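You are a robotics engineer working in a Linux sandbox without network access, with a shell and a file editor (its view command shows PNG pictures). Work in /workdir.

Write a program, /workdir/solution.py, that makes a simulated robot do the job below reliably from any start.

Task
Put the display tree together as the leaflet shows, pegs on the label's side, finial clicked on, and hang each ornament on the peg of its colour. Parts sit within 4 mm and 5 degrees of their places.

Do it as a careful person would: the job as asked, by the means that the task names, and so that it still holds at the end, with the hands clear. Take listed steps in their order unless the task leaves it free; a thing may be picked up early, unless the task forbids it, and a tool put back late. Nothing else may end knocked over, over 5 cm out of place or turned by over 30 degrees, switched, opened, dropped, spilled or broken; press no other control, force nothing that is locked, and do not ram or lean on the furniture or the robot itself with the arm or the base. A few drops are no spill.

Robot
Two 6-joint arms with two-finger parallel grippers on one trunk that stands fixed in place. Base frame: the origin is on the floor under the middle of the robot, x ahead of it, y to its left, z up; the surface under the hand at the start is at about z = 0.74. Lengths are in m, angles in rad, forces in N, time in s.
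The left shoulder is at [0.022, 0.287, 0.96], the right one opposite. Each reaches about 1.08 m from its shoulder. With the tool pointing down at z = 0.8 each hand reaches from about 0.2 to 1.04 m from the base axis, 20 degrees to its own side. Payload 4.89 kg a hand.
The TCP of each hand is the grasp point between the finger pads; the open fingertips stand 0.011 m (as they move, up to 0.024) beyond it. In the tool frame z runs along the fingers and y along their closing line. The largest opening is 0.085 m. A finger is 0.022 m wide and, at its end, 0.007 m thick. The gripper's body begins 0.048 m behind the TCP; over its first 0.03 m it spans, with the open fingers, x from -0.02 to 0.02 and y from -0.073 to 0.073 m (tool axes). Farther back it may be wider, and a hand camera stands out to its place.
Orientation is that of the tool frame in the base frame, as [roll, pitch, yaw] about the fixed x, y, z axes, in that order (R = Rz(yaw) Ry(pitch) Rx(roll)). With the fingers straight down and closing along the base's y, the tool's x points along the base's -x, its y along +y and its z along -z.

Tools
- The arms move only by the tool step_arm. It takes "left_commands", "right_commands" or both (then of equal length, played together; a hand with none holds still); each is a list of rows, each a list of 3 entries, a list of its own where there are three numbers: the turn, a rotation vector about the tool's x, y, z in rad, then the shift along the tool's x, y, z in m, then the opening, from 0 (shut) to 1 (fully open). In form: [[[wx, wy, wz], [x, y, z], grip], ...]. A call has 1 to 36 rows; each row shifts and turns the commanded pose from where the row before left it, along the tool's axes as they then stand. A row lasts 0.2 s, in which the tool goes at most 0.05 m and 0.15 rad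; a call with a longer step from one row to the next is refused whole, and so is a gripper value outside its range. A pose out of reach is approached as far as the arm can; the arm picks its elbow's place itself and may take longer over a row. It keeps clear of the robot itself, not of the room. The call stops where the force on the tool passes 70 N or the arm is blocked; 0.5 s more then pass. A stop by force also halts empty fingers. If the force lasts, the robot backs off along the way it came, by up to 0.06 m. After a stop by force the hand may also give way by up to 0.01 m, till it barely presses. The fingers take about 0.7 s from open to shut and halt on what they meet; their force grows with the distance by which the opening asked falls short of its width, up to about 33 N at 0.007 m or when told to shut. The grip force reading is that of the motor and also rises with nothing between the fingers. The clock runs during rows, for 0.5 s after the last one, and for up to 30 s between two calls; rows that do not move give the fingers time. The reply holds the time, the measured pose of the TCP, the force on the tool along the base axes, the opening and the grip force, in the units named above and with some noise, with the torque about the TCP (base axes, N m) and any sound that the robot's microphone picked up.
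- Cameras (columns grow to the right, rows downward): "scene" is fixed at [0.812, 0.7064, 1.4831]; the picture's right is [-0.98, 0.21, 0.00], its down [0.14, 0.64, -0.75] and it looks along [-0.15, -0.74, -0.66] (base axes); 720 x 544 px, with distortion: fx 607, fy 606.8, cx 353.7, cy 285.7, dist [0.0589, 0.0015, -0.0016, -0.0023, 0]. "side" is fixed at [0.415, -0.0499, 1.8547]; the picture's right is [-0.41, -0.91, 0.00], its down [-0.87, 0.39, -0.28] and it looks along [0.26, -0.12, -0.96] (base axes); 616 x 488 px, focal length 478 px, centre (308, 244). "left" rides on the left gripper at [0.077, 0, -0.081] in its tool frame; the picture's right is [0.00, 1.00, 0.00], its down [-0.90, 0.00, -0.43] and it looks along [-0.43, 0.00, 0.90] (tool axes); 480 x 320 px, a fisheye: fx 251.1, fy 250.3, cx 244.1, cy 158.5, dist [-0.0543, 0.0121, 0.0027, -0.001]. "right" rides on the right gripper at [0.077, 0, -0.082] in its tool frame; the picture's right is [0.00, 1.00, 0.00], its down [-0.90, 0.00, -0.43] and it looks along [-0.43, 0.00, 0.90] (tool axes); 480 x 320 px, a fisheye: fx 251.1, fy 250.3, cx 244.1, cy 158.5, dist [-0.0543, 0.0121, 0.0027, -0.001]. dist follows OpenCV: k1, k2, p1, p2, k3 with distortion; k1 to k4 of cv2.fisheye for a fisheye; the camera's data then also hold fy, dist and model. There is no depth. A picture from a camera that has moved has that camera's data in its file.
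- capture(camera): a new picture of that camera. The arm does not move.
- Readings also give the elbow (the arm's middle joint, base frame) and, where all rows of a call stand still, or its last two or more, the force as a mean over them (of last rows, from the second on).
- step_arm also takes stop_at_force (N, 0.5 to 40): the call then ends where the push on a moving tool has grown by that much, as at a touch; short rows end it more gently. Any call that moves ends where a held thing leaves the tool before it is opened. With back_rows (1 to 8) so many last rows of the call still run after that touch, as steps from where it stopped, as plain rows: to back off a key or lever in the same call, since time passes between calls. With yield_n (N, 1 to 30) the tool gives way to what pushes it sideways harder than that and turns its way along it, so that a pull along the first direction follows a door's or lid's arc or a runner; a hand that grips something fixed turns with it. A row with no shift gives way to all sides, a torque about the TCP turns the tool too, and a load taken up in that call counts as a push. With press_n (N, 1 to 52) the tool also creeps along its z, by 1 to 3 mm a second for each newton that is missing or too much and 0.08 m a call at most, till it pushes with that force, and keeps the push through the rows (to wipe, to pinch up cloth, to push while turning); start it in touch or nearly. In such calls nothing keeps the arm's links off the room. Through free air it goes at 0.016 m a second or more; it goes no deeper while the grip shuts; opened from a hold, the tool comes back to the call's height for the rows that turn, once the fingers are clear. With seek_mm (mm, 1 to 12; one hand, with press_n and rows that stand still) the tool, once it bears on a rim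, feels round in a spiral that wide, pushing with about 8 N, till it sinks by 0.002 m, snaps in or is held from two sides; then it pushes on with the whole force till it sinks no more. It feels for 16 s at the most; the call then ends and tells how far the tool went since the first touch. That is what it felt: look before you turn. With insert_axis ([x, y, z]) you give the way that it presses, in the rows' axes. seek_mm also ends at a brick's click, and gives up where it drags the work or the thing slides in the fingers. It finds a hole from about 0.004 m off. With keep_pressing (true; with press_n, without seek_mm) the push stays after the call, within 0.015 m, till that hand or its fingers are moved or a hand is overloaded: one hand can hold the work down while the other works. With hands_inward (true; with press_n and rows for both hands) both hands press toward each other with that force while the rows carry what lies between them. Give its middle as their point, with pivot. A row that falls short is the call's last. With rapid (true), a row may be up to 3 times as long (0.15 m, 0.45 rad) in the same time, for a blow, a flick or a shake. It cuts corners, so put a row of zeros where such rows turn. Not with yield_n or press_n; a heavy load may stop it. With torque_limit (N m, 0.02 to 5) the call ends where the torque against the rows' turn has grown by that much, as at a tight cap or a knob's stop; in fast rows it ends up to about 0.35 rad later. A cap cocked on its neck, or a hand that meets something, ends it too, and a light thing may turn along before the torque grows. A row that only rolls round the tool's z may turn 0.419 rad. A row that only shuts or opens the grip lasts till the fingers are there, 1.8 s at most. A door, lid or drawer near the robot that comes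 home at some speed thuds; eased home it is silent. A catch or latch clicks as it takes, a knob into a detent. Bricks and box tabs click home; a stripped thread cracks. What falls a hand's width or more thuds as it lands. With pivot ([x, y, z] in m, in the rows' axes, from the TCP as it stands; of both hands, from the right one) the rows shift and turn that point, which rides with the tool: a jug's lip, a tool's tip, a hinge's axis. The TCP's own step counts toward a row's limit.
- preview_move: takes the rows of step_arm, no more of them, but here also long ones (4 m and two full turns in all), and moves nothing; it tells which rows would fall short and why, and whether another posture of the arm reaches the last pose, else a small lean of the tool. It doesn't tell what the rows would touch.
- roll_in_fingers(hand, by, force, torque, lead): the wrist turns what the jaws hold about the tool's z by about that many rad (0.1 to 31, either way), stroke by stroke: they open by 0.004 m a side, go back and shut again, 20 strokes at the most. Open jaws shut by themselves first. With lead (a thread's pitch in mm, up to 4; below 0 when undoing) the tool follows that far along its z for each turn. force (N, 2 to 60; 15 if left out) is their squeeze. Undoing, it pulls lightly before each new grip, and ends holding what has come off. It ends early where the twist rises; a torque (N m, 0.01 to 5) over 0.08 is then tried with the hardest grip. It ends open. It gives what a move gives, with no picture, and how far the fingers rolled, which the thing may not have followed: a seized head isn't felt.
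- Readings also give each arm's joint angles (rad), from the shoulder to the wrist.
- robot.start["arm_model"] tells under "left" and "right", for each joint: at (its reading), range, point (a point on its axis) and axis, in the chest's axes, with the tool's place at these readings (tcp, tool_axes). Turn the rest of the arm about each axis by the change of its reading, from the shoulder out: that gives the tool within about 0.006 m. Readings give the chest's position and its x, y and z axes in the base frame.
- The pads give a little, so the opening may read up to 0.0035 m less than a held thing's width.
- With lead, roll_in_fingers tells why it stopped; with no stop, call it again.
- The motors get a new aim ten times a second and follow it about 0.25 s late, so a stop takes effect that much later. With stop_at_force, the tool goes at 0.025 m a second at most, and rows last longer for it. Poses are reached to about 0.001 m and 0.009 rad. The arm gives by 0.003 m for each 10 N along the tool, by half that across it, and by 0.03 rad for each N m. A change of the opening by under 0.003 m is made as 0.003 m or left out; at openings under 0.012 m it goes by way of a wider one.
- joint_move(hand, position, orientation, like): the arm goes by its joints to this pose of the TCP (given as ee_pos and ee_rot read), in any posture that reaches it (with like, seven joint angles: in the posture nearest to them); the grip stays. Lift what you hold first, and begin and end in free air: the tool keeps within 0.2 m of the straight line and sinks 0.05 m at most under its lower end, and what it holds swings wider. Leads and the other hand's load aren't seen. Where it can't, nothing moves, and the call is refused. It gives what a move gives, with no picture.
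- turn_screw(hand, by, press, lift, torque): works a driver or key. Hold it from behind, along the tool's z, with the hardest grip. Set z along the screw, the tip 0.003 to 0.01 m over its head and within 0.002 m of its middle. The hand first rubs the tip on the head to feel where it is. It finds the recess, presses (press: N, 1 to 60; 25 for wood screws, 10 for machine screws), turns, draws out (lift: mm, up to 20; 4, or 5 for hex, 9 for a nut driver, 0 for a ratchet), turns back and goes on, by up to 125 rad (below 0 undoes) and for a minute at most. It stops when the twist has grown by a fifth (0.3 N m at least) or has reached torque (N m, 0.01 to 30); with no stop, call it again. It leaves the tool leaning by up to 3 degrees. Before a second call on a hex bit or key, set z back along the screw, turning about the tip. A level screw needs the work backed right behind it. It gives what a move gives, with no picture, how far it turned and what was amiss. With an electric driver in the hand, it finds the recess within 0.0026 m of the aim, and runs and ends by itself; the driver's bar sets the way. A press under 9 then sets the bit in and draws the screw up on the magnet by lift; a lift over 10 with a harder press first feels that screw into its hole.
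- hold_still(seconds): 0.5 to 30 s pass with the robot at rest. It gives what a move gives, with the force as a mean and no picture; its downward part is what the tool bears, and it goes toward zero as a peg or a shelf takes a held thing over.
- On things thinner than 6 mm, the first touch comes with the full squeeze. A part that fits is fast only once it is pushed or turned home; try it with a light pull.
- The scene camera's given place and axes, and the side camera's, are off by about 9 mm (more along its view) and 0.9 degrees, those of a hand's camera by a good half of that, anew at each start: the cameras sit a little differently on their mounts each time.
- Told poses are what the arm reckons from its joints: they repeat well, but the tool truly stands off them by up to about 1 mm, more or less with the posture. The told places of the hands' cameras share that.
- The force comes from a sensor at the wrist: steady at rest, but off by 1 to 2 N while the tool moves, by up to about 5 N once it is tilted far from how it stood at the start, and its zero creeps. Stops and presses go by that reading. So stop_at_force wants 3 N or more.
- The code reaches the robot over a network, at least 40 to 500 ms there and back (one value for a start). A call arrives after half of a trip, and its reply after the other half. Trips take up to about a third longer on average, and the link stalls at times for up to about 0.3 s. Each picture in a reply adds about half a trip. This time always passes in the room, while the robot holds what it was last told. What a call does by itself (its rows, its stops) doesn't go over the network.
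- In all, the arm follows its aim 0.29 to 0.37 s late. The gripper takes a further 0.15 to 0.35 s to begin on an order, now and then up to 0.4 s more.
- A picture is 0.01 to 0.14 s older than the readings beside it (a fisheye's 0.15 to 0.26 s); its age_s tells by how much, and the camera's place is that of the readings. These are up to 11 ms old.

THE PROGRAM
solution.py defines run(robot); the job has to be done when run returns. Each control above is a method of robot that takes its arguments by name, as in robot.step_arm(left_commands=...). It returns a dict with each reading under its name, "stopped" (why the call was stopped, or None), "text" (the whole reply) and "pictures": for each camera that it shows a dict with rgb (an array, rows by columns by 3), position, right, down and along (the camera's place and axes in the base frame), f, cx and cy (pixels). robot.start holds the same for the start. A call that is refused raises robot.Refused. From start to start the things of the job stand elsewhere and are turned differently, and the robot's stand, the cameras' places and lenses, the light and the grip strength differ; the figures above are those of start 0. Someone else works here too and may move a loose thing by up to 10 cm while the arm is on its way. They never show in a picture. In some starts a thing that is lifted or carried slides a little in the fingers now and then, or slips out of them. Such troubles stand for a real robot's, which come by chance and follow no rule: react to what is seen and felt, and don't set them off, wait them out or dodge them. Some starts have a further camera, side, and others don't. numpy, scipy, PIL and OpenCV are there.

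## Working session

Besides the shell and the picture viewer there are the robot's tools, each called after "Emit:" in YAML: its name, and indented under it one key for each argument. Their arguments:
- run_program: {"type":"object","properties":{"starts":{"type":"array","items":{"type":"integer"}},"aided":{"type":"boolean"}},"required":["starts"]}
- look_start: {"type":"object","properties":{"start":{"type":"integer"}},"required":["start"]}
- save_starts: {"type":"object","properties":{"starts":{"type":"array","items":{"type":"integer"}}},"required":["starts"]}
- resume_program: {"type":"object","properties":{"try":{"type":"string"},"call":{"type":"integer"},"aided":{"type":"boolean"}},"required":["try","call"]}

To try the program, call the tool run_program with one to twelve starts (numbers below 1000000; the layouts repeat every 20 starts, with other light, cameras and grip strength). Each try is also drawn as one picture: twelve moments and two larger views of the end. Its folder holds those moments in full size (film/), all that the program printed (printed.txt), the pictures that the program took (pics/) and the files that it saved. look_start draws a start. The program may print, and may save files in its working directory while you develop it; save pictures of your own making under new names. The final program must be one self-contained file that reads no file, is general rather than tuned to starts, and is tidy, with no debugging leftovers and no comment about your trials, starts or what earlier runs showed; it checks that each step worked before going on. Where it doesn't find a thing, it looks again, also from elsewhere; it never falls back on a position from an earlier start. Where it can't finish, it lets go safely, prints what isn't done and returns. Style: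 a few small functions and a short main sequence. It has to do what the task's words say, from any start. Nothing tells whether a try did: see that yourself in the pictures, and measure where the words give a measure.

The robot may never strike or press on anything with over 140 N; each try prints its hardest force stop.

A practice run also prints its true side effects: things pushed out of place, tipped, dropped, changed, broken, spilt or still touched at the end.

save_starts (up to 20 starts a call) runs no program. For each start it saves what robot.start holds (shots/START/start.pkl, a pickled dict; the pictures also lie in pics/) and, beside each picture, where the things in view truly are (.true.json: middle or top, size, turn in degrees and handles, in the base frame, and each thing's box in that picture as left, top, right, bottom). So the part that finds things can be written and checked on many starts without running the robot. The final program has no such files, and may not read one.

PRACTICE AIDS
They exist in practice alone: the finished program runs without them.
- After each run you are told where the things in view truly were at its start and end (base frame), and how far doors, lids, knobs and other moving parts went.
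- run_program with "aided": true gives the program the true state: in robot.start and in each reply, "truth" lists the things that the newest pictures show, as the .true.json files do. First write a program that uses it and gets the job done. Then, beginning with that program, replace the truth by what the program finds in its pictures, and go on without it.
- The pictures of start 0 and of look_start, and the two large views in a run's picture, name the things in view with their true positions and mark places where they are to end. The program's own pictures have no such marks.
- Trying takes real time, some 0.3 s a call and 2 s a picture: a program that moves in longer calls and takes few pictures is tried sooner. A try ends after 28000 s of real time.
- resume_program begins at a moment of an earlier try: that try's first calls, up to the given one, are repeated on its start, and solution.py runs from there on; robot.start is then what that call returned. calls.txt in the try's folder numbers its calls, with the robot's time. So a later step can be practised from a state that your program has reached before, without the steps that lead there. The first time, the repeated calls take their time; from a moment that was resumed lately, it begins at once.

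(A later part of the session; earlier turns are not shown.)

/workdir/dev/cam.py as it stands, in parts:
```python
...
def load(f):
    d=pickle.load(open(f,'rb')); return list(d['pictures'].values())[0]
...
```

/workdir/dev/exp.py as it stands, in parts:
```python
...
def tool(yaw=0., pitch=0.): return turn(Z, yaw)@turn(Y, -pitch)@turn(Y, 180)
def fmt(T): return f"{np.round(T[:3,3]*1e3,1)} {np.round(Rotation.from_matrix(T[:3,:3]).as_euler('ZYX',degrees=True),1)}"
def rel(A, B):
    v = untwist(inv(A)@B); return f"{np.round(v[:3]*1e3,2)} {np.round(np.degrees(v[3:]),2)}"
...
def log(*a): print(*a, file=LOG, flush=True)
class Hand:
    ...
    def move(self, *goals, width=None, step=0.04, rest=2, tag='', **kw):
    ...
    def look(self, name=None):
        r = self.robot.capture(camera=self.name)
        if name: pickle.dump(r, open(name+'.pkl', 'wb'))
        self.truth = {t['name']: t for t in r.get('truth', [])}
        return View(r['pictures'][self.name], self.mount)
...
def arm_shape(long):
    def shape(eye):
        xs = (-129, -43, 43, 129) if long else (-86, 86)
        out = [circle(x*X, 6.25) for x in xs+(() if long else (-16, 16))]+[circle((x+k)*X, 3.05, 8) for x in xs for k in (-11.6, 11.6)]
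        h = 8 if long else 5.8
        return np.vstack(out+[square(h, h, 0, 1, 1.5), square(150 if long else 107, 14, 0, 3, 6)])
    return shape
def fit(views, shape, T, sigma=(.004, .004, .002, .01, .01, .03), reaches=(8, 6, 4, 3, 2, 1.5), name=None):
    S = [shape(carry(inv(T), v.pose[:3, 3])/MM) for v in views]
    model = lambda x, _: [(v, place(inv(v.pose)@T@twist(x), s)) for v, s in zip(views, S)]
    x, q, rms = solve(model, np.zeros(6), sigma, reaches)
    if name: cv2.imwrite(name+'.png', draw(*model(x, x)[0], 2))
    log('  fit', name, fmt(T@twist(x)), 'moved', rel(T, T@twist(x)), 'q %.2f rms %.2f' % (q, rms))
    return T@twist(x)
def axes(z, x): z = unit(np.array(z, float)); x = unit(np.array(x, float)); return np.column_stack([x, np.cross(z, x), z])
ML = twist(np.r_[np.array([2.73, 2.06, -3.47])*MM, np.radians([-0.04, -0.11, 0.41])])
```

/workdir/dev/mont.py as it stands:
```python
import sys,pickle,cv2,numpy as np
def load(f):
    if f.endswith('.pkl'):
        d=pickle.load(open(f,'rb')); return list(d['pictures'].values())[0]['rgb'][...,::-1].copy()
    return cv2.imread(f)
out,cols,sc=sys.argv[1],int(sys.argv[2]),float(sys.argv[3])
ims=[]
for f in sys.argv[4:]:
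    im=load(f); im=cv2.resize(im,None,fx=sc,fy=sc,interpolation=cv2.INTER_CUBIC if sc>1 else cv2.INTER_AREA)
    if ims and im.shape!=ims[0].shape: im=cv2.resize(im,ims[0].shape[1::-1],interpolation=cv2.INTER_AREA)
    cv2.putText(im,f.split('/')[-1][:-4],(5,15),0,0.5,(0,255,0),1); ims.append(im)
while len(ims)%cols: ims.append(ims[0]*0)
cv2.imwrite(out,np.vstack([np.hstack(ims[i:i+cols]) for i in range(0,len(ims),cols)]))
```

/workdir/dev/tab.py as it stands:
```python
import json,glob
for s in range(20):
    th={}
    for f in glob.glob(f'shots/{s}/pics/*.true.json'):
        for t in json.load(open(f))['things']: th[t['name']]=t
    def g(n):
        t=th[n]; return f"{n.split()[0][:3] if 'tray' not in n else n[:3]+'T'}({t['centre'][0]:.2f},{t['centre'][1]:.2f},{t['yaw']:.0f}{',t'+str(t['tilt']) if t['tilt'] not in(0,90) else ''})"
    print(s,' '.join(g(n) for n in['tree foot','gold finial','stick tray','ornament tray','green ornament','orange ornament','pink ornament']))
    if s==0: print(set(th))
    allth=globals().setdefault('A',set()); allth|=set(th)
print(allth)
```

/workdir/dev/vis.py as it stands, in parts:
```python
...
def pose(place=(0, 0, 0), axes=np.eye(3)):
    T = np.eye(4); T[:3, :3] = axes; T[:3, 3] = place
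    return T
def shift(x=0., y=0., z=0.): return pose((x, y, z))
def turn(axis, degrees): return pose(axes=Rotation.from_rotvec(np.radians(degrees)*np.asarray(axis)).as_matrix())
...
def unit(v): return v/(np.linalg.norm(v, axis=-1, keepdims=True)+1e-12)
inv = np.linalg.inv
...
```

View /workdir/start0/pics/000_scene.png

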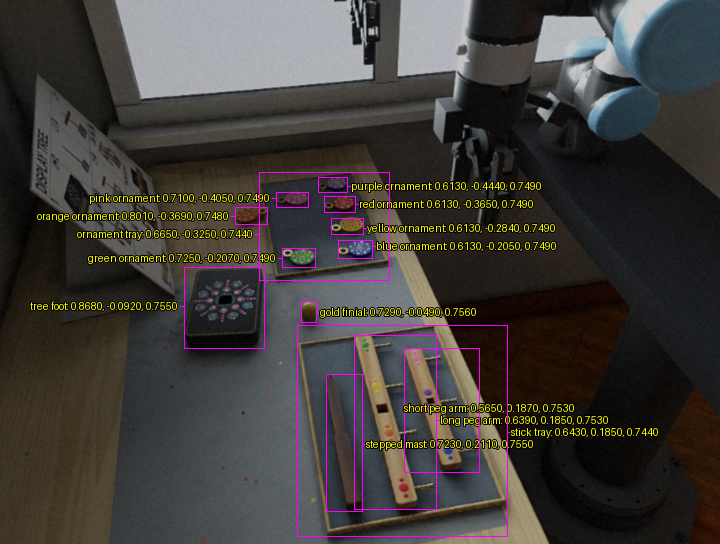

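```bash
cd /workdir && ls runs/008_start1 runs/008_start1/film view && cat runs/008_start1/calls.txt && cat runs/008_start1/log.txt | cut -c1-260 && python dev/tab.py | head -70
```

```text
runs/008_start1:
calls.txt
f2.png
f4.png
film
film.png
log.txt
m0.pkl
m0.png
m1.pkl
m1.png
m2.pkl
m2.png
m4.pkl
m6.pkl
m8.pkl
pics
printed.txt
solution.py

runs/008_start1/film:
00_0s.png
01_6s.png
02_6s.png
03_14s.png
04_24s.png
05_29s.png
06_29s.png
07_35s.png
08_41s.png
09_47s.png
10_47s.png
11_51s.png

view:
a.png
all_left0.png
all_right0.png
all_scene0.png
all_scene1.png
all_side0.png
all_side1.png
b.png
layouts.txt
leaf7.png
1 4.1 s step_arm
2 4.2 s capture
3 6.3 s step_arm
4 8.8 s step_arm
5 10.5 s step_arm
6 10.6 s capture
7 14.2 s step_arm
8 14.2 s capture
9 16.6 s step_arm
10 23.8 s step_arm
11 23.9 s capture
12 29.4 s step_arm
13 29.5 s capture
14 35.0 s step_arm
15 35.1 s capture
16 40.7 s step_arm
17 40.7 s capture
18 46.9 s step_arm
19 47.0 s capture
20 49.5 s step_arm
21 49.6 s capture
22 51.4 s step_arm
hover [698.9 302.8 822.3] [ 90.3 -45.2 179.9] off [-0.   -0.4  -0.57] [ 0.12  0.21 -0.21] F [ 1.  -1.9 -1.4] T [0.32, 0.2, 0.23] w 0.0451 q [ 0.23  0.76  0.    1.52  2.04  2.33 -1.24] []
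  fit m0 [699.4 363.8 755.8] [ 14.3 -89.9  75.7] moved [ 0.92 -0.14  1.39] [-0.02  0.03 -0.12] q 0.47 rms 0.18
down [698.6 301.7 772.6] [  89.8  -45.2 -179.9] off [-0.26 -0.86  0.1 ] [-0.13  0.24  0.06] F [ 0.6 -2.1 -1. ] T [0.31, 0.16, 0.18] w 0.0451 q [ 0.23  0.84  0.    1.52  2.13  2.33 -1.25] []
shut [698.6 301.7 772.8] [  89.8  -45.3 -179.9] off [-0.12 -0.86 -0.04] [-0.13  0.35  0.06] F [ 0.8 -1.8 -0.8] T [0.37, 0.15, 0.18] w 0.02 q [ 0.23  0.84  0.    1.52  2.13  2.33 -1.25] []
lift [699.1 301.4 893.2] [  89.8  -45.2 -179.9] off [-0.05 -0.36 -0.54] [-0.13  0.24  0.06] F [ 0.8 -2.  -2.2] T [0.38, 0.17, 0.19] w 0.02 q [ 0.23  0.66  0.    1.48  1.91  2.33 -1.25] []
  fit m1 [698.5 363.6 875.4] [ 26.7 -89.9  63.5] moved [-0.66  1.46 -0.14] [ 0.23 -0.09  0.  ] q 0.33 rms 0.17
held [17.7 -0.4 62.2] [ -0.3  44.7 179.5]
above [846.6  69.8 891.9] [ 83.5  44.5 179.2] off [ 0.07 -0.45  0.39] [-0.05  0.21  0.22] F [0.  0.9 1.3] T [0.17, -0.1, -0.08] w 0.02 q [ 0.06  0.95  0.    0.99  1.9   0.79 -1.64] []
  fit m2 [844.1  52.4 828.6] [84.  -0.3 -0.1] moved [-0.06  0.56 -0.98] [ 0.06 -0.1   0.  ] q 0.34 rms 0.19
  fit f2 [844.6  52.  768.7] [-95.9   0.   -0.1] moved [ 0.4  -0.26 -1.26] [-0.08  0.04  0.01] q 0.84 rms 0.17
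held [17.9 -0.8 63.2] [ -0.4  44.8 179.4]
above [847.   69.7 835.6] [ 83.5  44.5 179.2] off [ 0.21 -0.36  0.24] [-0.05  0.28  0.25] F [-0.2  0.7  2.2] T [0.26, -0.12, -0.05] w 0.02 q [ 0.06  1.01  0.    1.01  1.99  0.79 -1.64] []
insert [847.5  69.6 811.4] [ 83.7  45.1 179.4] off [-6.72  0.21 -6.67] [-0.04 -0.29  0.08] F [ 0.  -0.4  3.2] T [0.24, -0.05, -0.09] w 0.02 q [ 0.06  1.05  0.    1.02  2.03  0.78 -1.64] ["stopped in row 33 (left hand): the force on the tool changed by as much 
depth [ -0.4   -0.27 -20.44] [-0.09  0.29 -0.03]
  fit f4 [844.6  51.4 769.4] [-95.9   0.   -0. ] moved [0.61 0.1  0.61] [0.07 0.01 0.01] q 0.66 rms 0.21
walk [866.   65.8 812.7] [103.6  45.  179.9] off [-1.39 -3.01  2.45] [ 0.61 -0.14  0.09] F [-4.7 -5.7  2.6] T [-0.17, 0.1, -0.31] w 0.0203 q [ 0.07  1.02  0.    1.17  2.48  0.83 -1.15] []
{'name': 'tree foot', 'centre': [0.869, 0.05, 0.755], 'size': [0.17, 0.12, 0.03], 'yaw': -79.0, 'tilt': 0, 'foot_top_z': [0.74, 0.77]}
[869.   48.  749.6] [1.036e+02 1.000e-01 4.000e-01]
walk [859.2  64.3 813.6] [133.6  45.  179.5] off [-0.1  -1.06 -0.08] [ 0.19 -0.14  0.08] F [-5.9 -6.2  3.1] T [-0.24, 0.12, -0.44] w 0.0208 q [ 0.14  0.97  0.    1.39  3.03  1.12 -0.51] []
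{'name': 'tree foot', 'centre': [0.869, 0.053, 0.755], 'size': [0.17, 0.12, 0.03], 'yaw': -49.0, 'tilt': 0, 'foot_top_z': [0.74, 0.77]}
[871.   50.7 750.5] [1.339e+02 1.000e-01 1.000e-01]
walk [857.1  54.3 813.3] [173.5  45.2 179.1] off [0.12 0.   0.13] [-0.13 -0.37  0.16] F [-4.1 -5.4 -1. ] T [-0.24, 0.05, -0.31] w 0.0203 q [0.32 1.   0.   1.36 3.14 1.73 0.15] []
{'name': 'tree foot', 'centre': [0.872, 0.053, 0.755], 'size': [0.17, 0.12, 0.03], 'yaw': -8.0, 'tilt': 0, 'foot_top_z': [0.74, 0.77]}
[875.2  51.8 750.2] [174.1   0.4  -0.2]
drag [735.  -43.3 812. ] [173.5  45.6 178. ] off [-2.23  2.88  4.33] [-1.21 -0.77  0.15] F [4.6 2.  2.7] T [0.05, -0.06, -0.15] w 0.02 q [0.53 0.92 0.   1.53 3.19 1.9  0.31] []
{'name': 'tree foot', 'centre': [0.754, -0.043, 0.755], 'size': [0.17, 0.12, 0.03], 'yaw': -5.0, 'tilt': 0, 'foot_top_z': [0.74, 0.77]}
[753.7 -44.8 749.1] [174.8   0.8  -1. ]
open [735.  -43.3 812. ] [173.5  45.6 178. ] off [-0. -0. -0.] [ 0. -0.  0.] F [-0.1  0.6  1.9] T [0.03, 0.15, -0.14] w 0.0451 q [0.53 0.92 0.   1.53 3.19 1.9  0.3 ] []
{'name': 'tree foot', 'centre': [0.754, -0.043, 0.755], 'size': [0.17, 0.12, 0.03], 'yaw': -5.0, 'tilt': 0, 'foot_top_z': [0.74, 0.77]}
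{'name': 'stepped mast', 'centre': [0.754, -0.043, 0.86], 'size': [0.02, 0.02, 0.223], 'yaw': 175.0, 'tilt': 0, 'foot_top_z': [0.748, 0.971]}
back [676.4 -40.4 867.3] [173.8  45.  178.3] off [ 1.45 -0.97 -0.61] [ 0.08  0.58 -0.18] F [-0.5  0.8  1.4] T [0.0, 0.08, -0.16] w 0.0451 q [0.58 0.75 0.   1.69 3.16 1.92 0.35] []
0 tre(0.87,-0.09,81) gol(0.73,-0.05,-126) stiT(0.64,0.18,-92) ornT(0.67,-0.33,-90) gre(0.72,-0.21,-127) ora(0.80,-0.37,97,t6) pin(0.71,-0.41,-94)
{'long peg arm', 'ornament tray', 'short peg arm', 'blue ornament', 'purple ornament', 'tree foot', 'pink ornament', 'red ornament', 'green ornament', 'stick tray', 'yellow ornament', 'stepped mast', 'gold finial', 'orange ornament'}
1 tre(0.85,0.05,-96) gol(0.70,0.10,90) stiT(0.62,0.23,-90) ornT(0.59,-0.34,-86) gre(0.63,-0.23,136) ora(0.75,-0.20,-5) pin(0.77,-0.40,-105)
2 tre(0.80,-0.04,10) gol(0.66,-0.11,-98) stiT(0.62,0.22,-88) ornT(0.61,-0.32,-90) gre(0.66,-0.23,-92) ora(0.74,-0.28,141,t7) pin(0.66,-0.46,-147,t2)
3 tre(0.87,-0.09,81) gol(0.73,-0.06,-27) stiT(0.67,0.23,-90) ornT(0.63,-0.34,-90) gre(0.68,-0.25,97) ora(0.81,-0.40,161) pin(0.69,-0.45,-178)
4 tre(0.87,-0.10,-91) gol(0.76,-0.04,166) stiT(0.72,0.17,-89) ornT(0.70,-0.40,-87) gre(0.74,-0.29,40) ora(0.76,-0.51,178) pin(0.84,-0.47,120,t6)
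5 tre(0.94,-0.06,-97) gol(0.78,-0.12,-179) stiT(0.73,0.16,-89) ornT(0.71,-0.38,-90) gre(0.86,-0.46,-168) ora(0.75,-0.34,66) pin(0.85,-0.28,118,t6)
6 tre(0.92,-0.10,-90) gol(0.81,-0.19,65) stiT(0.77,0.17,-90) ornT(0.77,-0.38,-87) gre(0.91,-0.28,-32) ora(0.84,-0.41,101) pin(0.82,-0.50,65)
7 tre(0.82,-0.07,0) gol(0.67,-0.03,120) stiT(0.62,0.17,-90) ornT(0.61,-0.40,-88) gre(0.77,-0.38,-45) ora(0.77,-0.26,-106) pin(0.66,-0.36,-4)
8 tre(0.78,-0.12,2) gol(0.67,0.01,90) stiT(0.59,0.14,-90) ornT(0.62,-0.40,-96) gre(0.67,-0.32,-98) ora(0.64,-0.47,91) pin(0.74,-0.47,114,t7)
9 tre(0.76,-0.15,-90) gol(0.77,-0.02,-70) stiT(0.60,0.12,-88) ornT(0.61,-0.43,-87) gre(0.66,-0.35,-89) ora(0.69,-0.43,-106) pin(0.70,-0.53,-149)
10 tre(0.82,-0.15,-89) gol(0.82,-0.01,-38) stiT(0.64,0.12,-89) ornT(0.62,-0.43,-90) gre(0.80,-0.50,149) ora(0.67,-0.37,-127) pin(0.65,-0.53,-2)
11 tre(0.79,-0.04,3) gol(0.72,0.07,-17) stiT(0.65,0.21,-89) ornT(0.66,-0.34,-75) gre(0.72,-0.21,-58,t2) ora(0.70,-0.31,-167) pin(0.74,-0.45,-62)
12 tre(0.73,-0.08,179) gol(0.72,-0.19,-90) stiT(0.58,0.21,-93) ornT(0.55,-0.35,-96) gre(0.62,-0.25,143) ora(0.59,-0.35,-99) pin(0.71,-0.41,-163)
13 tre(0.82,-0.09,-8) gol(0.86,0.01,89) stiT(0.71,0.17,-87) ornT(0.72,-0.41,-90) gre(0.81,-0.32,-123,t2) ora(0.78,-0.41,14) pin(0.79,-0.50,-99)
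14 tre(0.73,-0.05,178) gol(0.77,0.07,133) stiT(0.62,0.23,-90) ornT(0.61,-0.33,-90) gre(0.69,-0.20,-79,t1) ora(0.67,-0.46,-151,t1) pin(0.76,-0.31,1)
15 tre(0.82,-0.05,-90) gol(0.72,0.05,9) stiT(0.67,0.23,-90) ornT(0.64,-0.35,-95) gre(0.70,-0.25,-139) ora(0.70,-0.35,126) pin(0.70,-0.46,75)
16 tre(0.94,-0.05,-30) gol(0.85,0.10,90) stiT(0.77,0.23,-90) ornT(0.75,-0.34,-93) gre(0.82,-0.24,46) ora(0.79,-0.34,-96) pin(0.78,-0.46,-81)
17 tre(0.77,-0.05,-88) gol(0.70,0.10,90) stiT(0.62,0.23,-90) ornT(0.59,-0.34,-84) gre(0.77,-0.30,-97) ora(0.64,-0.35,37) pin(0.63,-0.46,164)
18 tre(0.86,-0.10,-90) gol(0.78,0.04,88) stiT(0.70,0.17,-92) ornT(0.70,-0.41,-89) gre(0.86,-0.32,-164) ora(0.86,-0.45,-152) pin(0.75,-0.49,-93)
19 tre(0.94,-0.04,-67) gol(0.78,-0.06,154) stiT(0.72,0.17,-90) ornT(0.72,-0.36,-87) gre(0.75,-0.32,18) ora(0.85,-0.32,125,t7) pin(0.85,-0.46,107,t7)
{'long peg arm', 'leaflet', 'pink ornament', 'red ornament', 'yellow fabric paint', 'stepped mast', 'orange ornament', 'ornament tray', 'short peg arm', 'purple ornament', 'tree foot', 'green ornament', 'stick tray', 'blue ornament', 'gold finial', 'yellow ornament', 'pink fabric paint'}
```

View /workdir/view/leaf7.png

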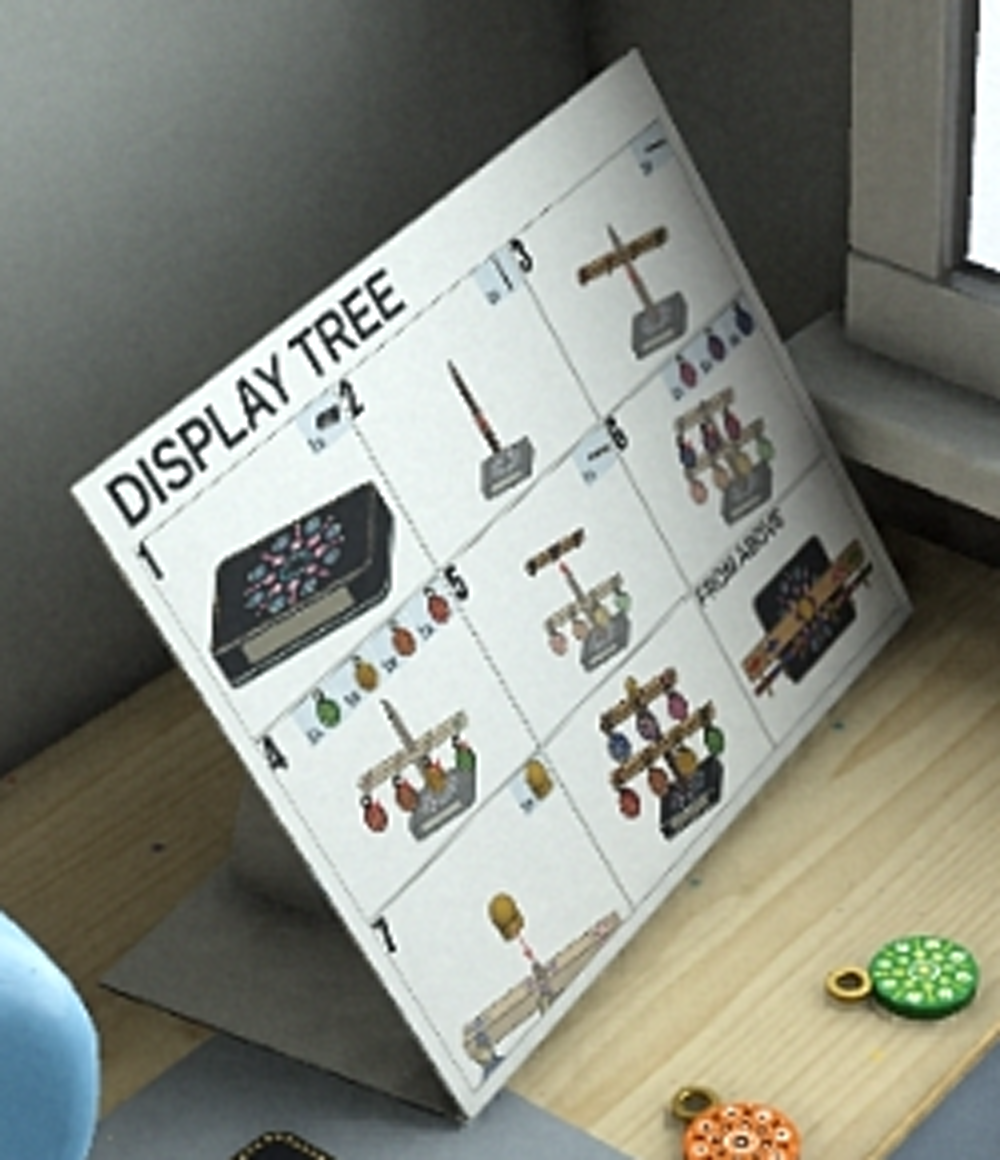

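View /workdir/runs/008_start1/film.png

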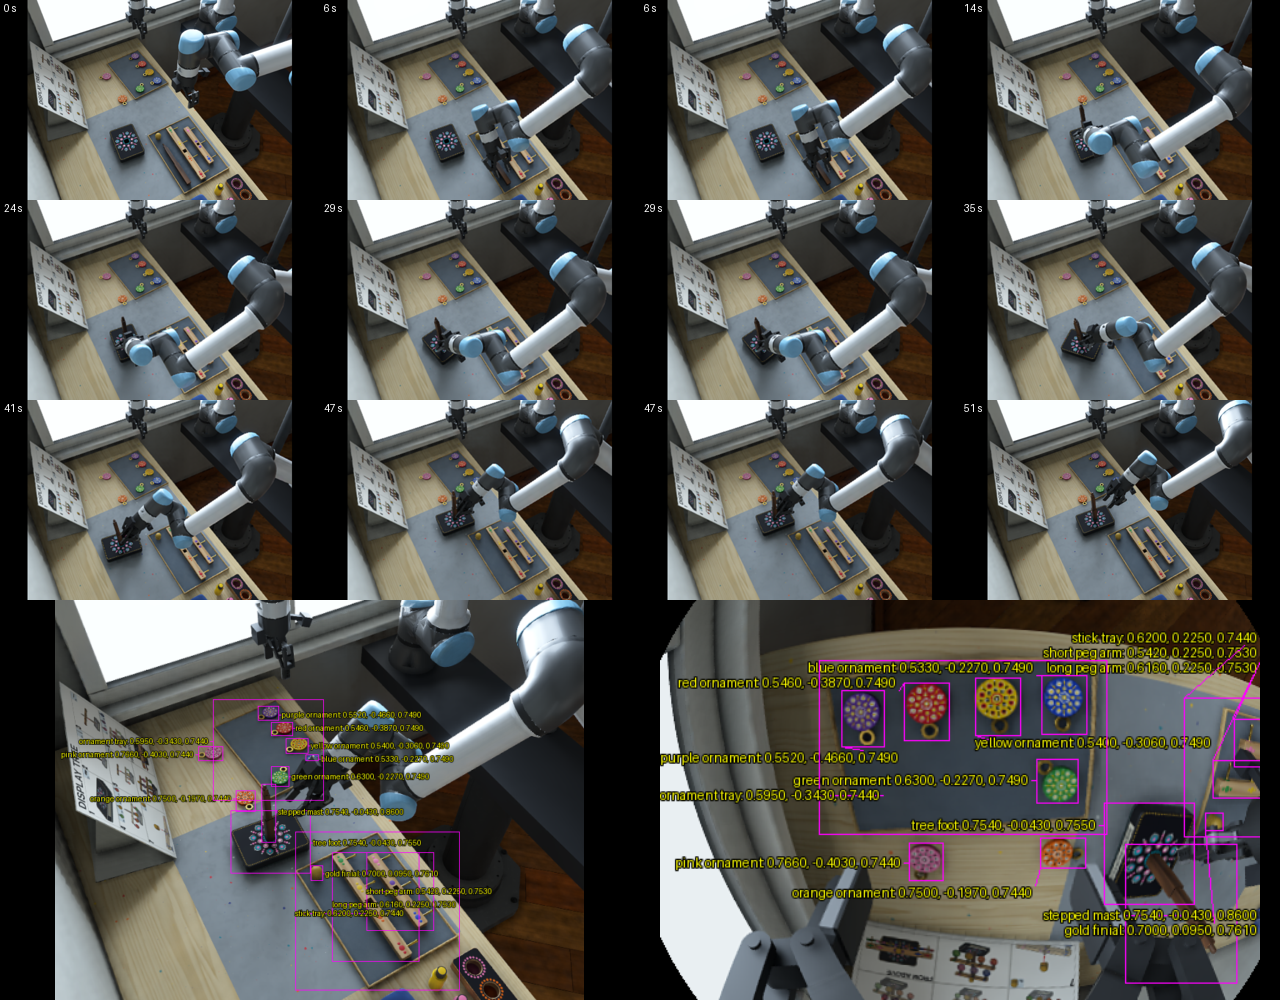

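```bash
cd /workdir && python -c "
import pickle,numpy as np
s=pickle.load(open('shots/1/start.pkl','rb'))
print(s.keys())
for h in ('left','right'):
    m=s['arm_model'][h]
    print(h, {k:v for k,v in m.items() if k!='joints'})
    for j in m['joints']: print('  ',j)
print(s['right_ee_pos'],s['left_ee_pos'],s['chest position'])
print({k:(v if k!='rgb' else v.shape) for k,v in s['pictures']['right'].items()})
"; cat dev/win.py; python - <<'E'
import json,glob
for i in range(20):
    T={}
    for f in glob.glob(f'/workdir/shots/{i}/pics/*.true.json'):
        d=json.load(open(f)); d=d['things'] if isinstance(d,dict) and 'things' in d else d
        for t in d: T[t['name']]=t
    c=lambda n:'(%.3f,%.3f,%4.0f)'%(*T[n]['centre'][:2],T[n]['yaw']) if n in T else '-'
    print(i,'pur',c('purple ornament'),'blue',c('blue ornament'),'leaf',c('leaflet'),'mast',c('stepped mast'),'long',c('long peg arm'))
E
```

```text
dict_keys(['stopped', 'text', 'time', 'left_ee_pos', 'left_ee_rot', 'left_wrist_force', 'left_torque', 'left_gripper_width', 'left_gripper_force', 'left_joint angles', 'left_elbow', 'right_ee_pos', 'right_ee_rot', 'right_wrist_force', 'right_torque', 'right_gripper_width', 'right_gripper_force', 'right_joint angles', 'right_elbow', 'chest position', 'chest axes', 'pictures', 'arm_model'])
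left {'at': [0.23091, 0.27786, 0.0, 1.45508, 1.73294, 1.57149, 0.23073], 'range': [[-2.96706, 2.96706], [-1.65806, 1.95477], [0.0, 0.0], [0.03491, 2.86234], [-1.15192, 4.76475], [-2.96706, 2.96706], [-3.05433, 3.05433]], 'point': [[0.06, 0.42, 0.0], [0.0284, 0.2857, 0.0], [0.0284, 0.2857, 0.0], [0.1719, 0.3865, 0.4087], [0.5484, 0.298, 0.3454], [0.5194, 0.1743, 0.3454], [0.6167, 0.1515, 0.2454]], 'axis': [[0.0, 0.0, -1.0], [0.2289, 0.9735, 0.0], [0.0, 0.0, 0.0], [0.2289, 0.9735, 0.0], [-0.2289, -0.9735, 0.0], [0.9735, -0.2289, 0.0], [-0.0002, -0.0007, 1.0]], 'slides': [False, False, False, False, False, False, False], 'tcp': [0.6168, 0.1516, 0.1034], 'tool_axes': [[-1.0, 0.0002, -0.0002], [0.0002, 1.0, 0.0007], [0.0002, 0.0007, -1.0]]}
import sys; sys.path.insert(0,'dev')
from cam import *
d=pickle.load(open('shots/1/start.pkl','rb'))
views=[d['pictures']['right'],load('runs/003_start1/leafa1.pkl'),load('runs/003_start1/orn0.pkl'),load('runs/004_start1/purple.pkl'),d['pictures']['scene'],d['pictures']['side']]
ims=[]
for p in views:
    im,P=rect(p,[0.7,-0.65,0.95],[-1,0,0],[0,0,-1],0.9,0.7,0.002)
    im=(255*(im[...,::-1]/255.)**0.7).astype(np.uint8).copy()
    for z in np.arange(0.6,1.31,0.1):
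        v=int((1.3-z)/0.002); cv2.line(im,(0,v),(12,v),(0,0,255)); cv2.putText(im,f'{z:.1f}',(14,v+4),0,0.4,(0,0,255))
    for x in np.arange(0.3,1.15,0.1):
        u=int((1.15-x)/0.002); cv2.line(im,(u,0),(u,12),(0,0,255)); cv2.putText(im,f'{x:.1f}',(u-8,24),0,0.4,(0,0,255))
    print(p['position']); ims.append(im)
cv2.imwrite('view/a.png',np.vstack([np.hstack(ims[:3]),np.hstack(ims[3:])]))
0 pur (0.613,-0.444, -86) blue (0.613,-0.205, -91) leaf - mast (0.723,0.211, -92) long (0.639,0.185, -92)
1 pur (0.552,-0.466, -82) blue (0.533,-0.227, -87) leaf - mast (0.700,0.254, -90) long (0.616,0.225, -90)
2 pur (0.561,-0.434, -86) blue (0.560,-0.195, -91) leaf - mast (0.696,0.252, -88) long (0.614,0.221, -88)
3 pur (0.574,-0.457, -86) blue (0.574,-0.218, -91) leaf - mast (0.750,0.254, -90) long (0.666,0.225, -90)
4 pur (0.657,-0.522, -83) blue (0.645,-0.283, -88) leaf - mast (0.804,0.197, -89) long (0.721,0.167, -89)
5 pur (0.663,-0.494, -86) blue (0.663,-0.255, -91) leaf - mast (0.805,0.188, -89) long (0.722,0.159, -89)
6 pur (0.726,-0.504, -83) blue (0.714,-0.265, -88) leaf - mast (0.850,0.203, -90) long (0.767,0.175, -90)
7 pur (0.558,-0.517, -84) blue (0.549,-0.278, -89) leaf - mast (0.700,0.204, -90) long (0.616,0.175, -90)
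8 pur (0.552,-0.509, -92) blue (0.576,-0.271, -97) leaf - mast (0.668,0.167, -90) long (0.585,0.139, -90)
9 pur (0.570,-0.555, -83) blue (0.556,-0.316, -88) leaf - mast (0.680,0.147, -88) long (0.598,0.116, -88)
10 pur (0.569,-0.554, -87) blue (0.570,-0.315, -91) leaf - mast (0.717,0.149, -89) long (0.635,0.119, -89)
11 pur (0.644,-0.465, -71) blue (0.583,-0.234, -76) leaf (1.038,-0.342, -93) mast (0.732,0.238, -89) long (0.649,0.209, -89)
12 pur (0.485,-0.461, -92) blue (0.508,-0.223, -97) leaf - mast (0.661,0.232, -94) long (0.576,0.209, -93)
13 pur (0.670,-0.529, -86) blue (0.670,-0.290, -91) leaf - mast (0.785,0.199, -88) long (0.703,0.166, -87)
14 pur (0.563,-0.444, -86) blue (0.563,-0.205, -91) leaf - mast (0.700,0.254, -90) long (0.616,0.225, -90)
15 pur (0.575,-0.461, -92) blue (0.597,-0.223, -96) leaf - mast (0.750,0.254, -90) long (0.666,0.225, -90)
16 pur (0.690,-0.457, -89) blue (0.701,-0.218, -94) leaf - mast (0.850,0.254, -90) long (0.766,0.225, -90)
17 pur (0.550,-0.460, -80) blue (0.524,-0.222, -85) leaf - mast (0.700,0.253, -90) long (0.617,0.225, -90)
18 pur (0.651,-0.529, -86) blue (0.649,-0.290, -91) leaf - mast (0.782,0.196, -92) long (0.698,0.170, -92)
19 pur (0.672,-0.487, -84) blue (0.660,-0.248, -89) leaf - mast (0.800,0.204, -90) long (0.716,0.175, -90)Traceback (most recent call last):
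  File "<string>", line 8, in <module>
    for j in m['joints']: print('  ',j)
             ~^^^^^^^^^^
KeyError: 'joints'
```

View /workdir/view/all_scene0.png

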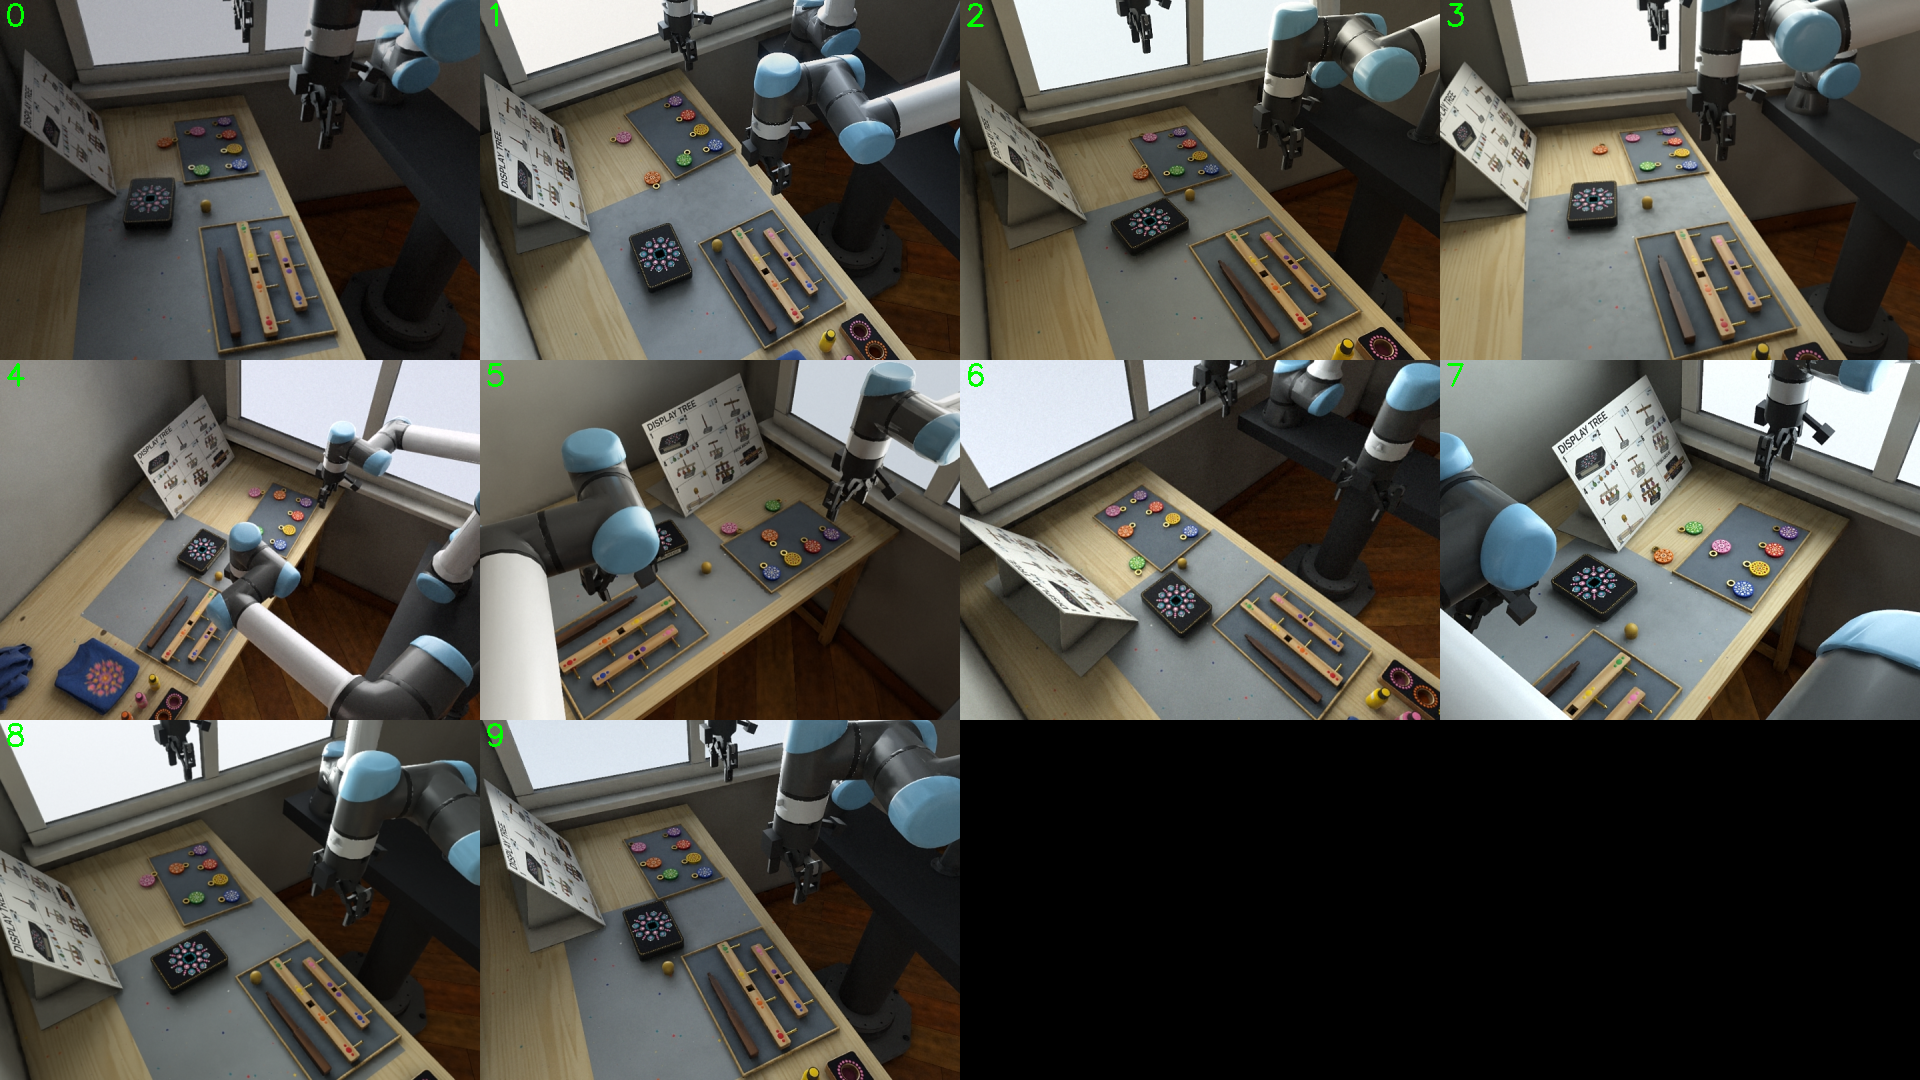

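```bash
cd /workdir && ls runs/00[3-7]_start1/*.pkl | tr '\n' ' '; python dev/mont.py view/a.png 2 1.6 runs/006_start1/t0.pkl runs/006_start1/t1.pkl runs/004_start1/armend.pkl runs/004_start1/finside.pkl
```

```text
runs/003_start1/fin0.pkl runs/003_start1/fin1.pkl runs/003_start1/foot0.pkl runs/003_start1/foot1.pkl runs/003_start1/leaf0.pkl runs/003_start1/leafa0.pkl runs/003_start1/leafa1.pkl runs/003_start1/leafb0.pkl runs/003_start1/leafb1.pkl runs/003_start1/orn0.pkl runs/003_start1/orn1.pkl runs/003_start1/orn2.pkl runs/003_start1/st0.pkl runs/003_start1/st1.pkl runs/003_start1/st2.pkl runs/003_start1/st3.pkl runs/003_start1/st4.pkl runs/003_start1/st5.pkl runs/003_start1/st6.pkl runs/003_start1/st7.pkl runs/004_start1/armend.pkl runs/004_start1/blue.pkl runs/004_start1/cal_left0.pkl runs/004_start1/cal_left1.pkl runs/004_start1/cal_left2.pkl runs/004_start1/cal_left3.pkl runs/004_start1/cal_left4.pkl runs/004_start1/cal_left5.pkl runs/004_start1/cal_left6.pkl runs/004_start1/cal_left7.pkl runs/004_start1/cal_right0.pkl runs/004_start1/cal_right1.pkl runs/004_start1/cal_right2.pkl runs/004_start1/cal_right3.pkl runs/004_start1/cal_right4.pkl runs/004_start1/cal_right5.pkl runs/004_start1/cal_right6.pkl runs/004_start1/cal_right7.pkl runs/004_start1/finside.pkl runs/004_start1/green.pkl runs/004_start1/greenside.pkl runs/004_start1/orange.pkl runs/004_start1/pink.pkl runs/004_start1/purple.pkl runs/004_start1/red.pkl runs/004_start1/yellow.pkl runs/005_start1/fing0.0.pkl runs/005_start1/fing0.23.pkl runs/005_start1/fing0.33.pkl runs/005_start1/fing0.56.pkl runs/005_start1/fing0.75.pkl runs/005_start1/fing1.0.pkl runs/006_start1/m0.pkl runs/006_start1/m1.pkl runs/006_start1/m2.pkl runs/006_start1/m4.pkl runs/006_start1/m5.pkl runs/006_start1/r2.pkl runs/006_start1/r3.pkl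 runs/006_start1/r4.pkl runs/006_start1/t0.pkl runs/006_start1/t1.pkl runs/006_start1/t2.pkl runs/006_start1/t3.pkl runs/007_start1/m0.pkl runs/007_start1/m1.pkl runs/007_start1/m2.pkl runs/007_start1/m4.pkl runs/007_start1/m5.pkl runs/007_start1/m6.pkl runs/007_start1/m7.pkl runs/007_start1/m8.pkl 
```

View /workdir/view/a.png

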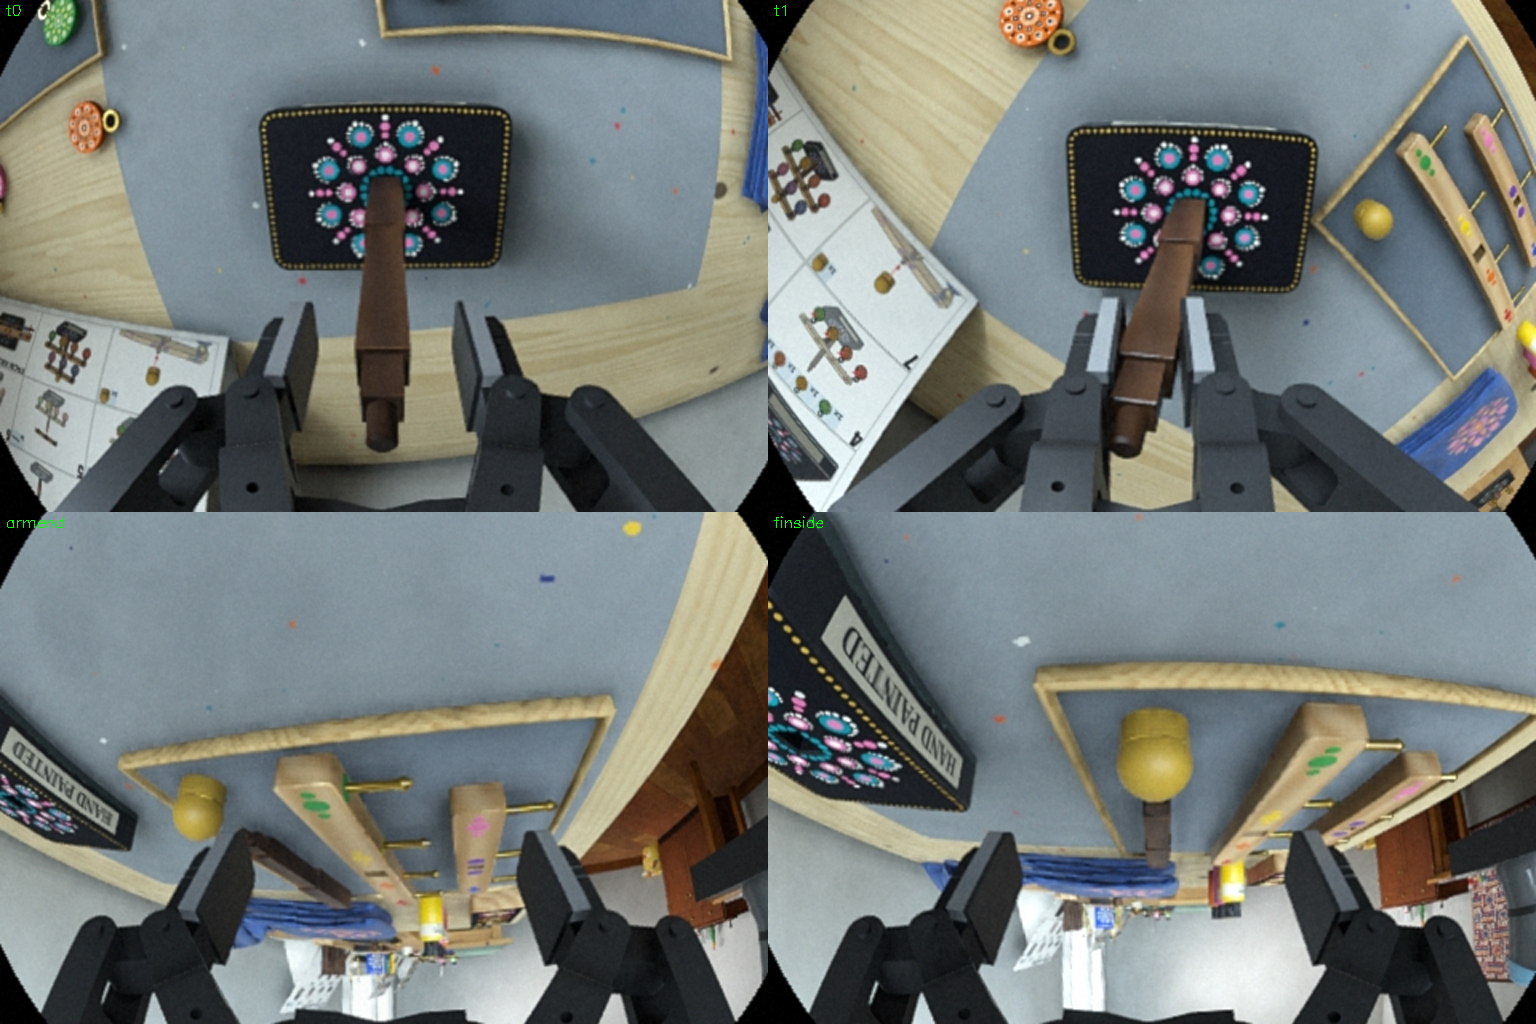

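```bash
cd /workdir && cat > dev/kin.py <<'E'
def wrist(side, T):
    """The wrist's cross axis and the forearm's end for a tool pose."""
    centre = T[:3, 3]-0.242*T[:3, 2]-[0.06, 0.42*side, 0.96]
    a = np.arctan2(centre[1], centre[0])+side*np.arcsin(0.134/np.hypot(*centre[:2]))
    n = np.array([-np.sin(a), np.cos(a), 0])
    cross = unit(np.cross(T[:3, 2], n))
    return cross, centre-0.1*cross+side*0.134*n
def roll(side, T):
    cross = wrist(side, T)[0]
    return np.degrees(np.arctan2(-cross@T[:3, 1], -cross@T[:3, 0]))
def between(side, A, B, s):
    z = unit(A[:3, 2]*(1-s)+B[:3, 2]*s)
    T = pose(A[:3, 3]*(1-s)+B[:3, 3]*s, axes(z, np.cross(Y+0.01*X, z)))
    return T@turn(Z, roll(side, T)-roll(side, A)*(1-s)-roll(side, B)*s)
def travel(H, *goals, **kw):
    side = 1 if H.name == 'left' else -1
    path, A = [], H.aim
    for B in goals:
        n = int(1+max(np.linalg.norm(B[:3, 3]-A[:3, 3])/0.035, (abs(roll(side, A)-roll(side, B))+60*np.linalg.norm(B[:3, 2]-A[:3, 2]))/7))
        path += [between(side, A, B, (i+1)/n) for i in range(n)]; A = B
    H.move(*path, **kw)
def hand_at(point, heading, tilt, spin=0.):
    return shift(*point)@tool(heading, tilt)@turn(Z, spin)
E
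cat dev/vis.py dev/exp.py dev/kin.py > /tmp/t.py && cat >> /tmp/t.py <<'E'
for p,e,q in (((.6764,-.0404,.8673),(173.8,45,178.3),.35),((.6989,.3028,.8223),(90.3,-45.2,179.9),-1.24),((.8466,.0698,.8919),(83.5,44.5,179.2),-1.64),((.8592,.0643,.8136),(133.6,45,179.5),-.51)):
    T=pose(p,Rotation.from_euler('ZYX',e,degrees=True).as_matrix()); print(np.radians(roll(1,T)),q,np.linalg.norm(wrist(1,T)[1]))
A=hand_at((.616,.25,1.0),-90,45,180); B=hand_at((.73,-.04,1.0),0,45,180)
print(roll(1,A),roll(1,B),np.linalg.norm(wrist(1,B)[1]), rel(between(1,A,B,0),A), rel(between(1,A,B,1),B))
for x in (.58,.65,.8):
  for y in (-.02,-.14):
    B=hand_at((x,y,1.0),0,45,180); print(x,y,roll(1,B),np.linalg.norm(wrist(1,B)[1]))
for x in (.5,.75,.95):
  for tilt in (60,70):
    B=hand_at((x,-.09,.826),90,tilt,180); print(x,tilt,roll(-1,B),np.linalg.norm(wrist(-1,B)[1]))
E
cd /tmp && python t.py
```

```text
0.3465099748810581 0.35 0.5430989135351
-1.241492354287428 -1.24 0.5939619334903055
-1.6339632341010377 -1.64 0.7198772469471881
-0.505836463512514 -0.51 0.6287477490086056
70.4952305480883 -156.74471384425235 0.6070596081674373 [ 0.  0. -0.] [-0. -0. -0.] [0. 0. 0.] [-0.  0.  0.]
0.58 -0.02 -151.27064989168403 0.49008857257441274
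0.58 -0.14 -143.44408989032485 0.5844730625448951
0.65 -0.02 -154.78085898081926 0.5362627144383112
0.65 -0.14 -147.37302939961364 0.6247026199722677
0.8 -0.02 -160.20074553324795 0.6482627414005961
0.8 -0.14 -153.75573945458157 0.7248284187538172
0.5 60 -86.45154311344008 0.33628722330422056
0.5 70 -78.08500406127384 0.3348899029274067
0.75 60 -87.74185782669495 0.5876285825494076
0.75 70 -82.38633871092111 0.5866557627170408
0.95 60 -88.25028328963846 0.7881601080863065
0.95 70 -84.09385501058604 0.7873820461747955
```

```bash
cd /workdir && cat dev/vis.py dev/exp.py dev/kin.py > solution.py && cat >> solution.py <<'E'
def run(robot):
    L = Hand(robot, 'left', ML)
    arm = shift(.616, .225, .761)@turn(Z, -90); mast = shift(.754, -.043, .748)@turn(Z, -5)
    G = hand_at((-.027, 0, .0105), 0, 45, 180)
    travel(L, shift(-.05, .1, .1)@L.aim, shift(z=.07)@arm@G, width=.045, tag='hover')
    arm = fit([L.look('a0')], arm_shape(True), arm, name='a0')
    L.move(shift(z=.02)@arm@G, tag='near')
    arm = fit([L.look('a1')], arm_shape(True), arm, name='a1')
    L.move(arm@G, step=.005, stop_at_force=6, tag='down')
    L.move(width=0, rest=6, tag='shut')
    held = inv(L.at)@arm
    L.move(shift(z=.25)@L.aim, tag='lift')
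    sg = (.002, .002, .002, .01, .02, .01)
    held = inv(L.at)@fit([L.look('a2')], arm_shape(True), L.at@held, sg, (4, 3, 2, 1.5), name='a2'); log('held', fmt(inv(held)))
    over = mast@shift(z=.223+.016+.012)
    travel(L, shift(-.1, .25, .02)@over@inv(held), shift(0, .05)@over@inv(held), tag='beside')
    v1 = L.look('a3'); held = inv(L.at)@fit([v1], arm_shape(True), L.at@held, sg, (4, 3, 2, 1.5), name='a3'); log('held', fmt(inv(held)))
    L.move(shift(0, -.05)@over@inv(held), tag='beside2')
    v2 = L.look('a4')
    m1 = fit([v1], mast_shape, mast, (.003, .003, .001, .02, .02, .02), name='a3m'); m2 = fit([v2], mast_shape, mast, (.003, .003, .001, .02, .02, .02), name='a4m')
    mast = fit([v1, v2], mast_shape, mast, (.003, .003, .001, .02, .02, .02), name='a34m')
    for m in (m1, m2, mast): log('top', fmt(m@shift(z=.2)))
    at = lambda z: mast@shift(z=z+.016)@inv(held)
    L.move(at(.23), tag='over'); L.look('a5')
    L.move(at(.215), step=.003, stop_at_force=5, tag='pin'); L.look('a6')
    L.move(at(.2), step=.003, stop_at_force=5, tag='sec'); L.look('a7'); log(rel(mast, L.at@held))
    L.move(at(.17), step=.002, stop_at_force=8, tag='shoulder'); L.look('a8'); log(rel(mast, L.at@held))
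    if not L.r['stopped']:
        L.move(at(.10), step=.004, stop_at_force=8, tag='seat'); L.look('a9'); log(rel(mast, L.at@held))
        L.move(width=.045, rest=5, tag='open'); L.look('a10'); log(L.truth.get('long peg arm'), L.truth.get('stepped mast'))
        L.move(L.aim@shift(z=-.08), tag='back')
E
```

```text
(no output)
```

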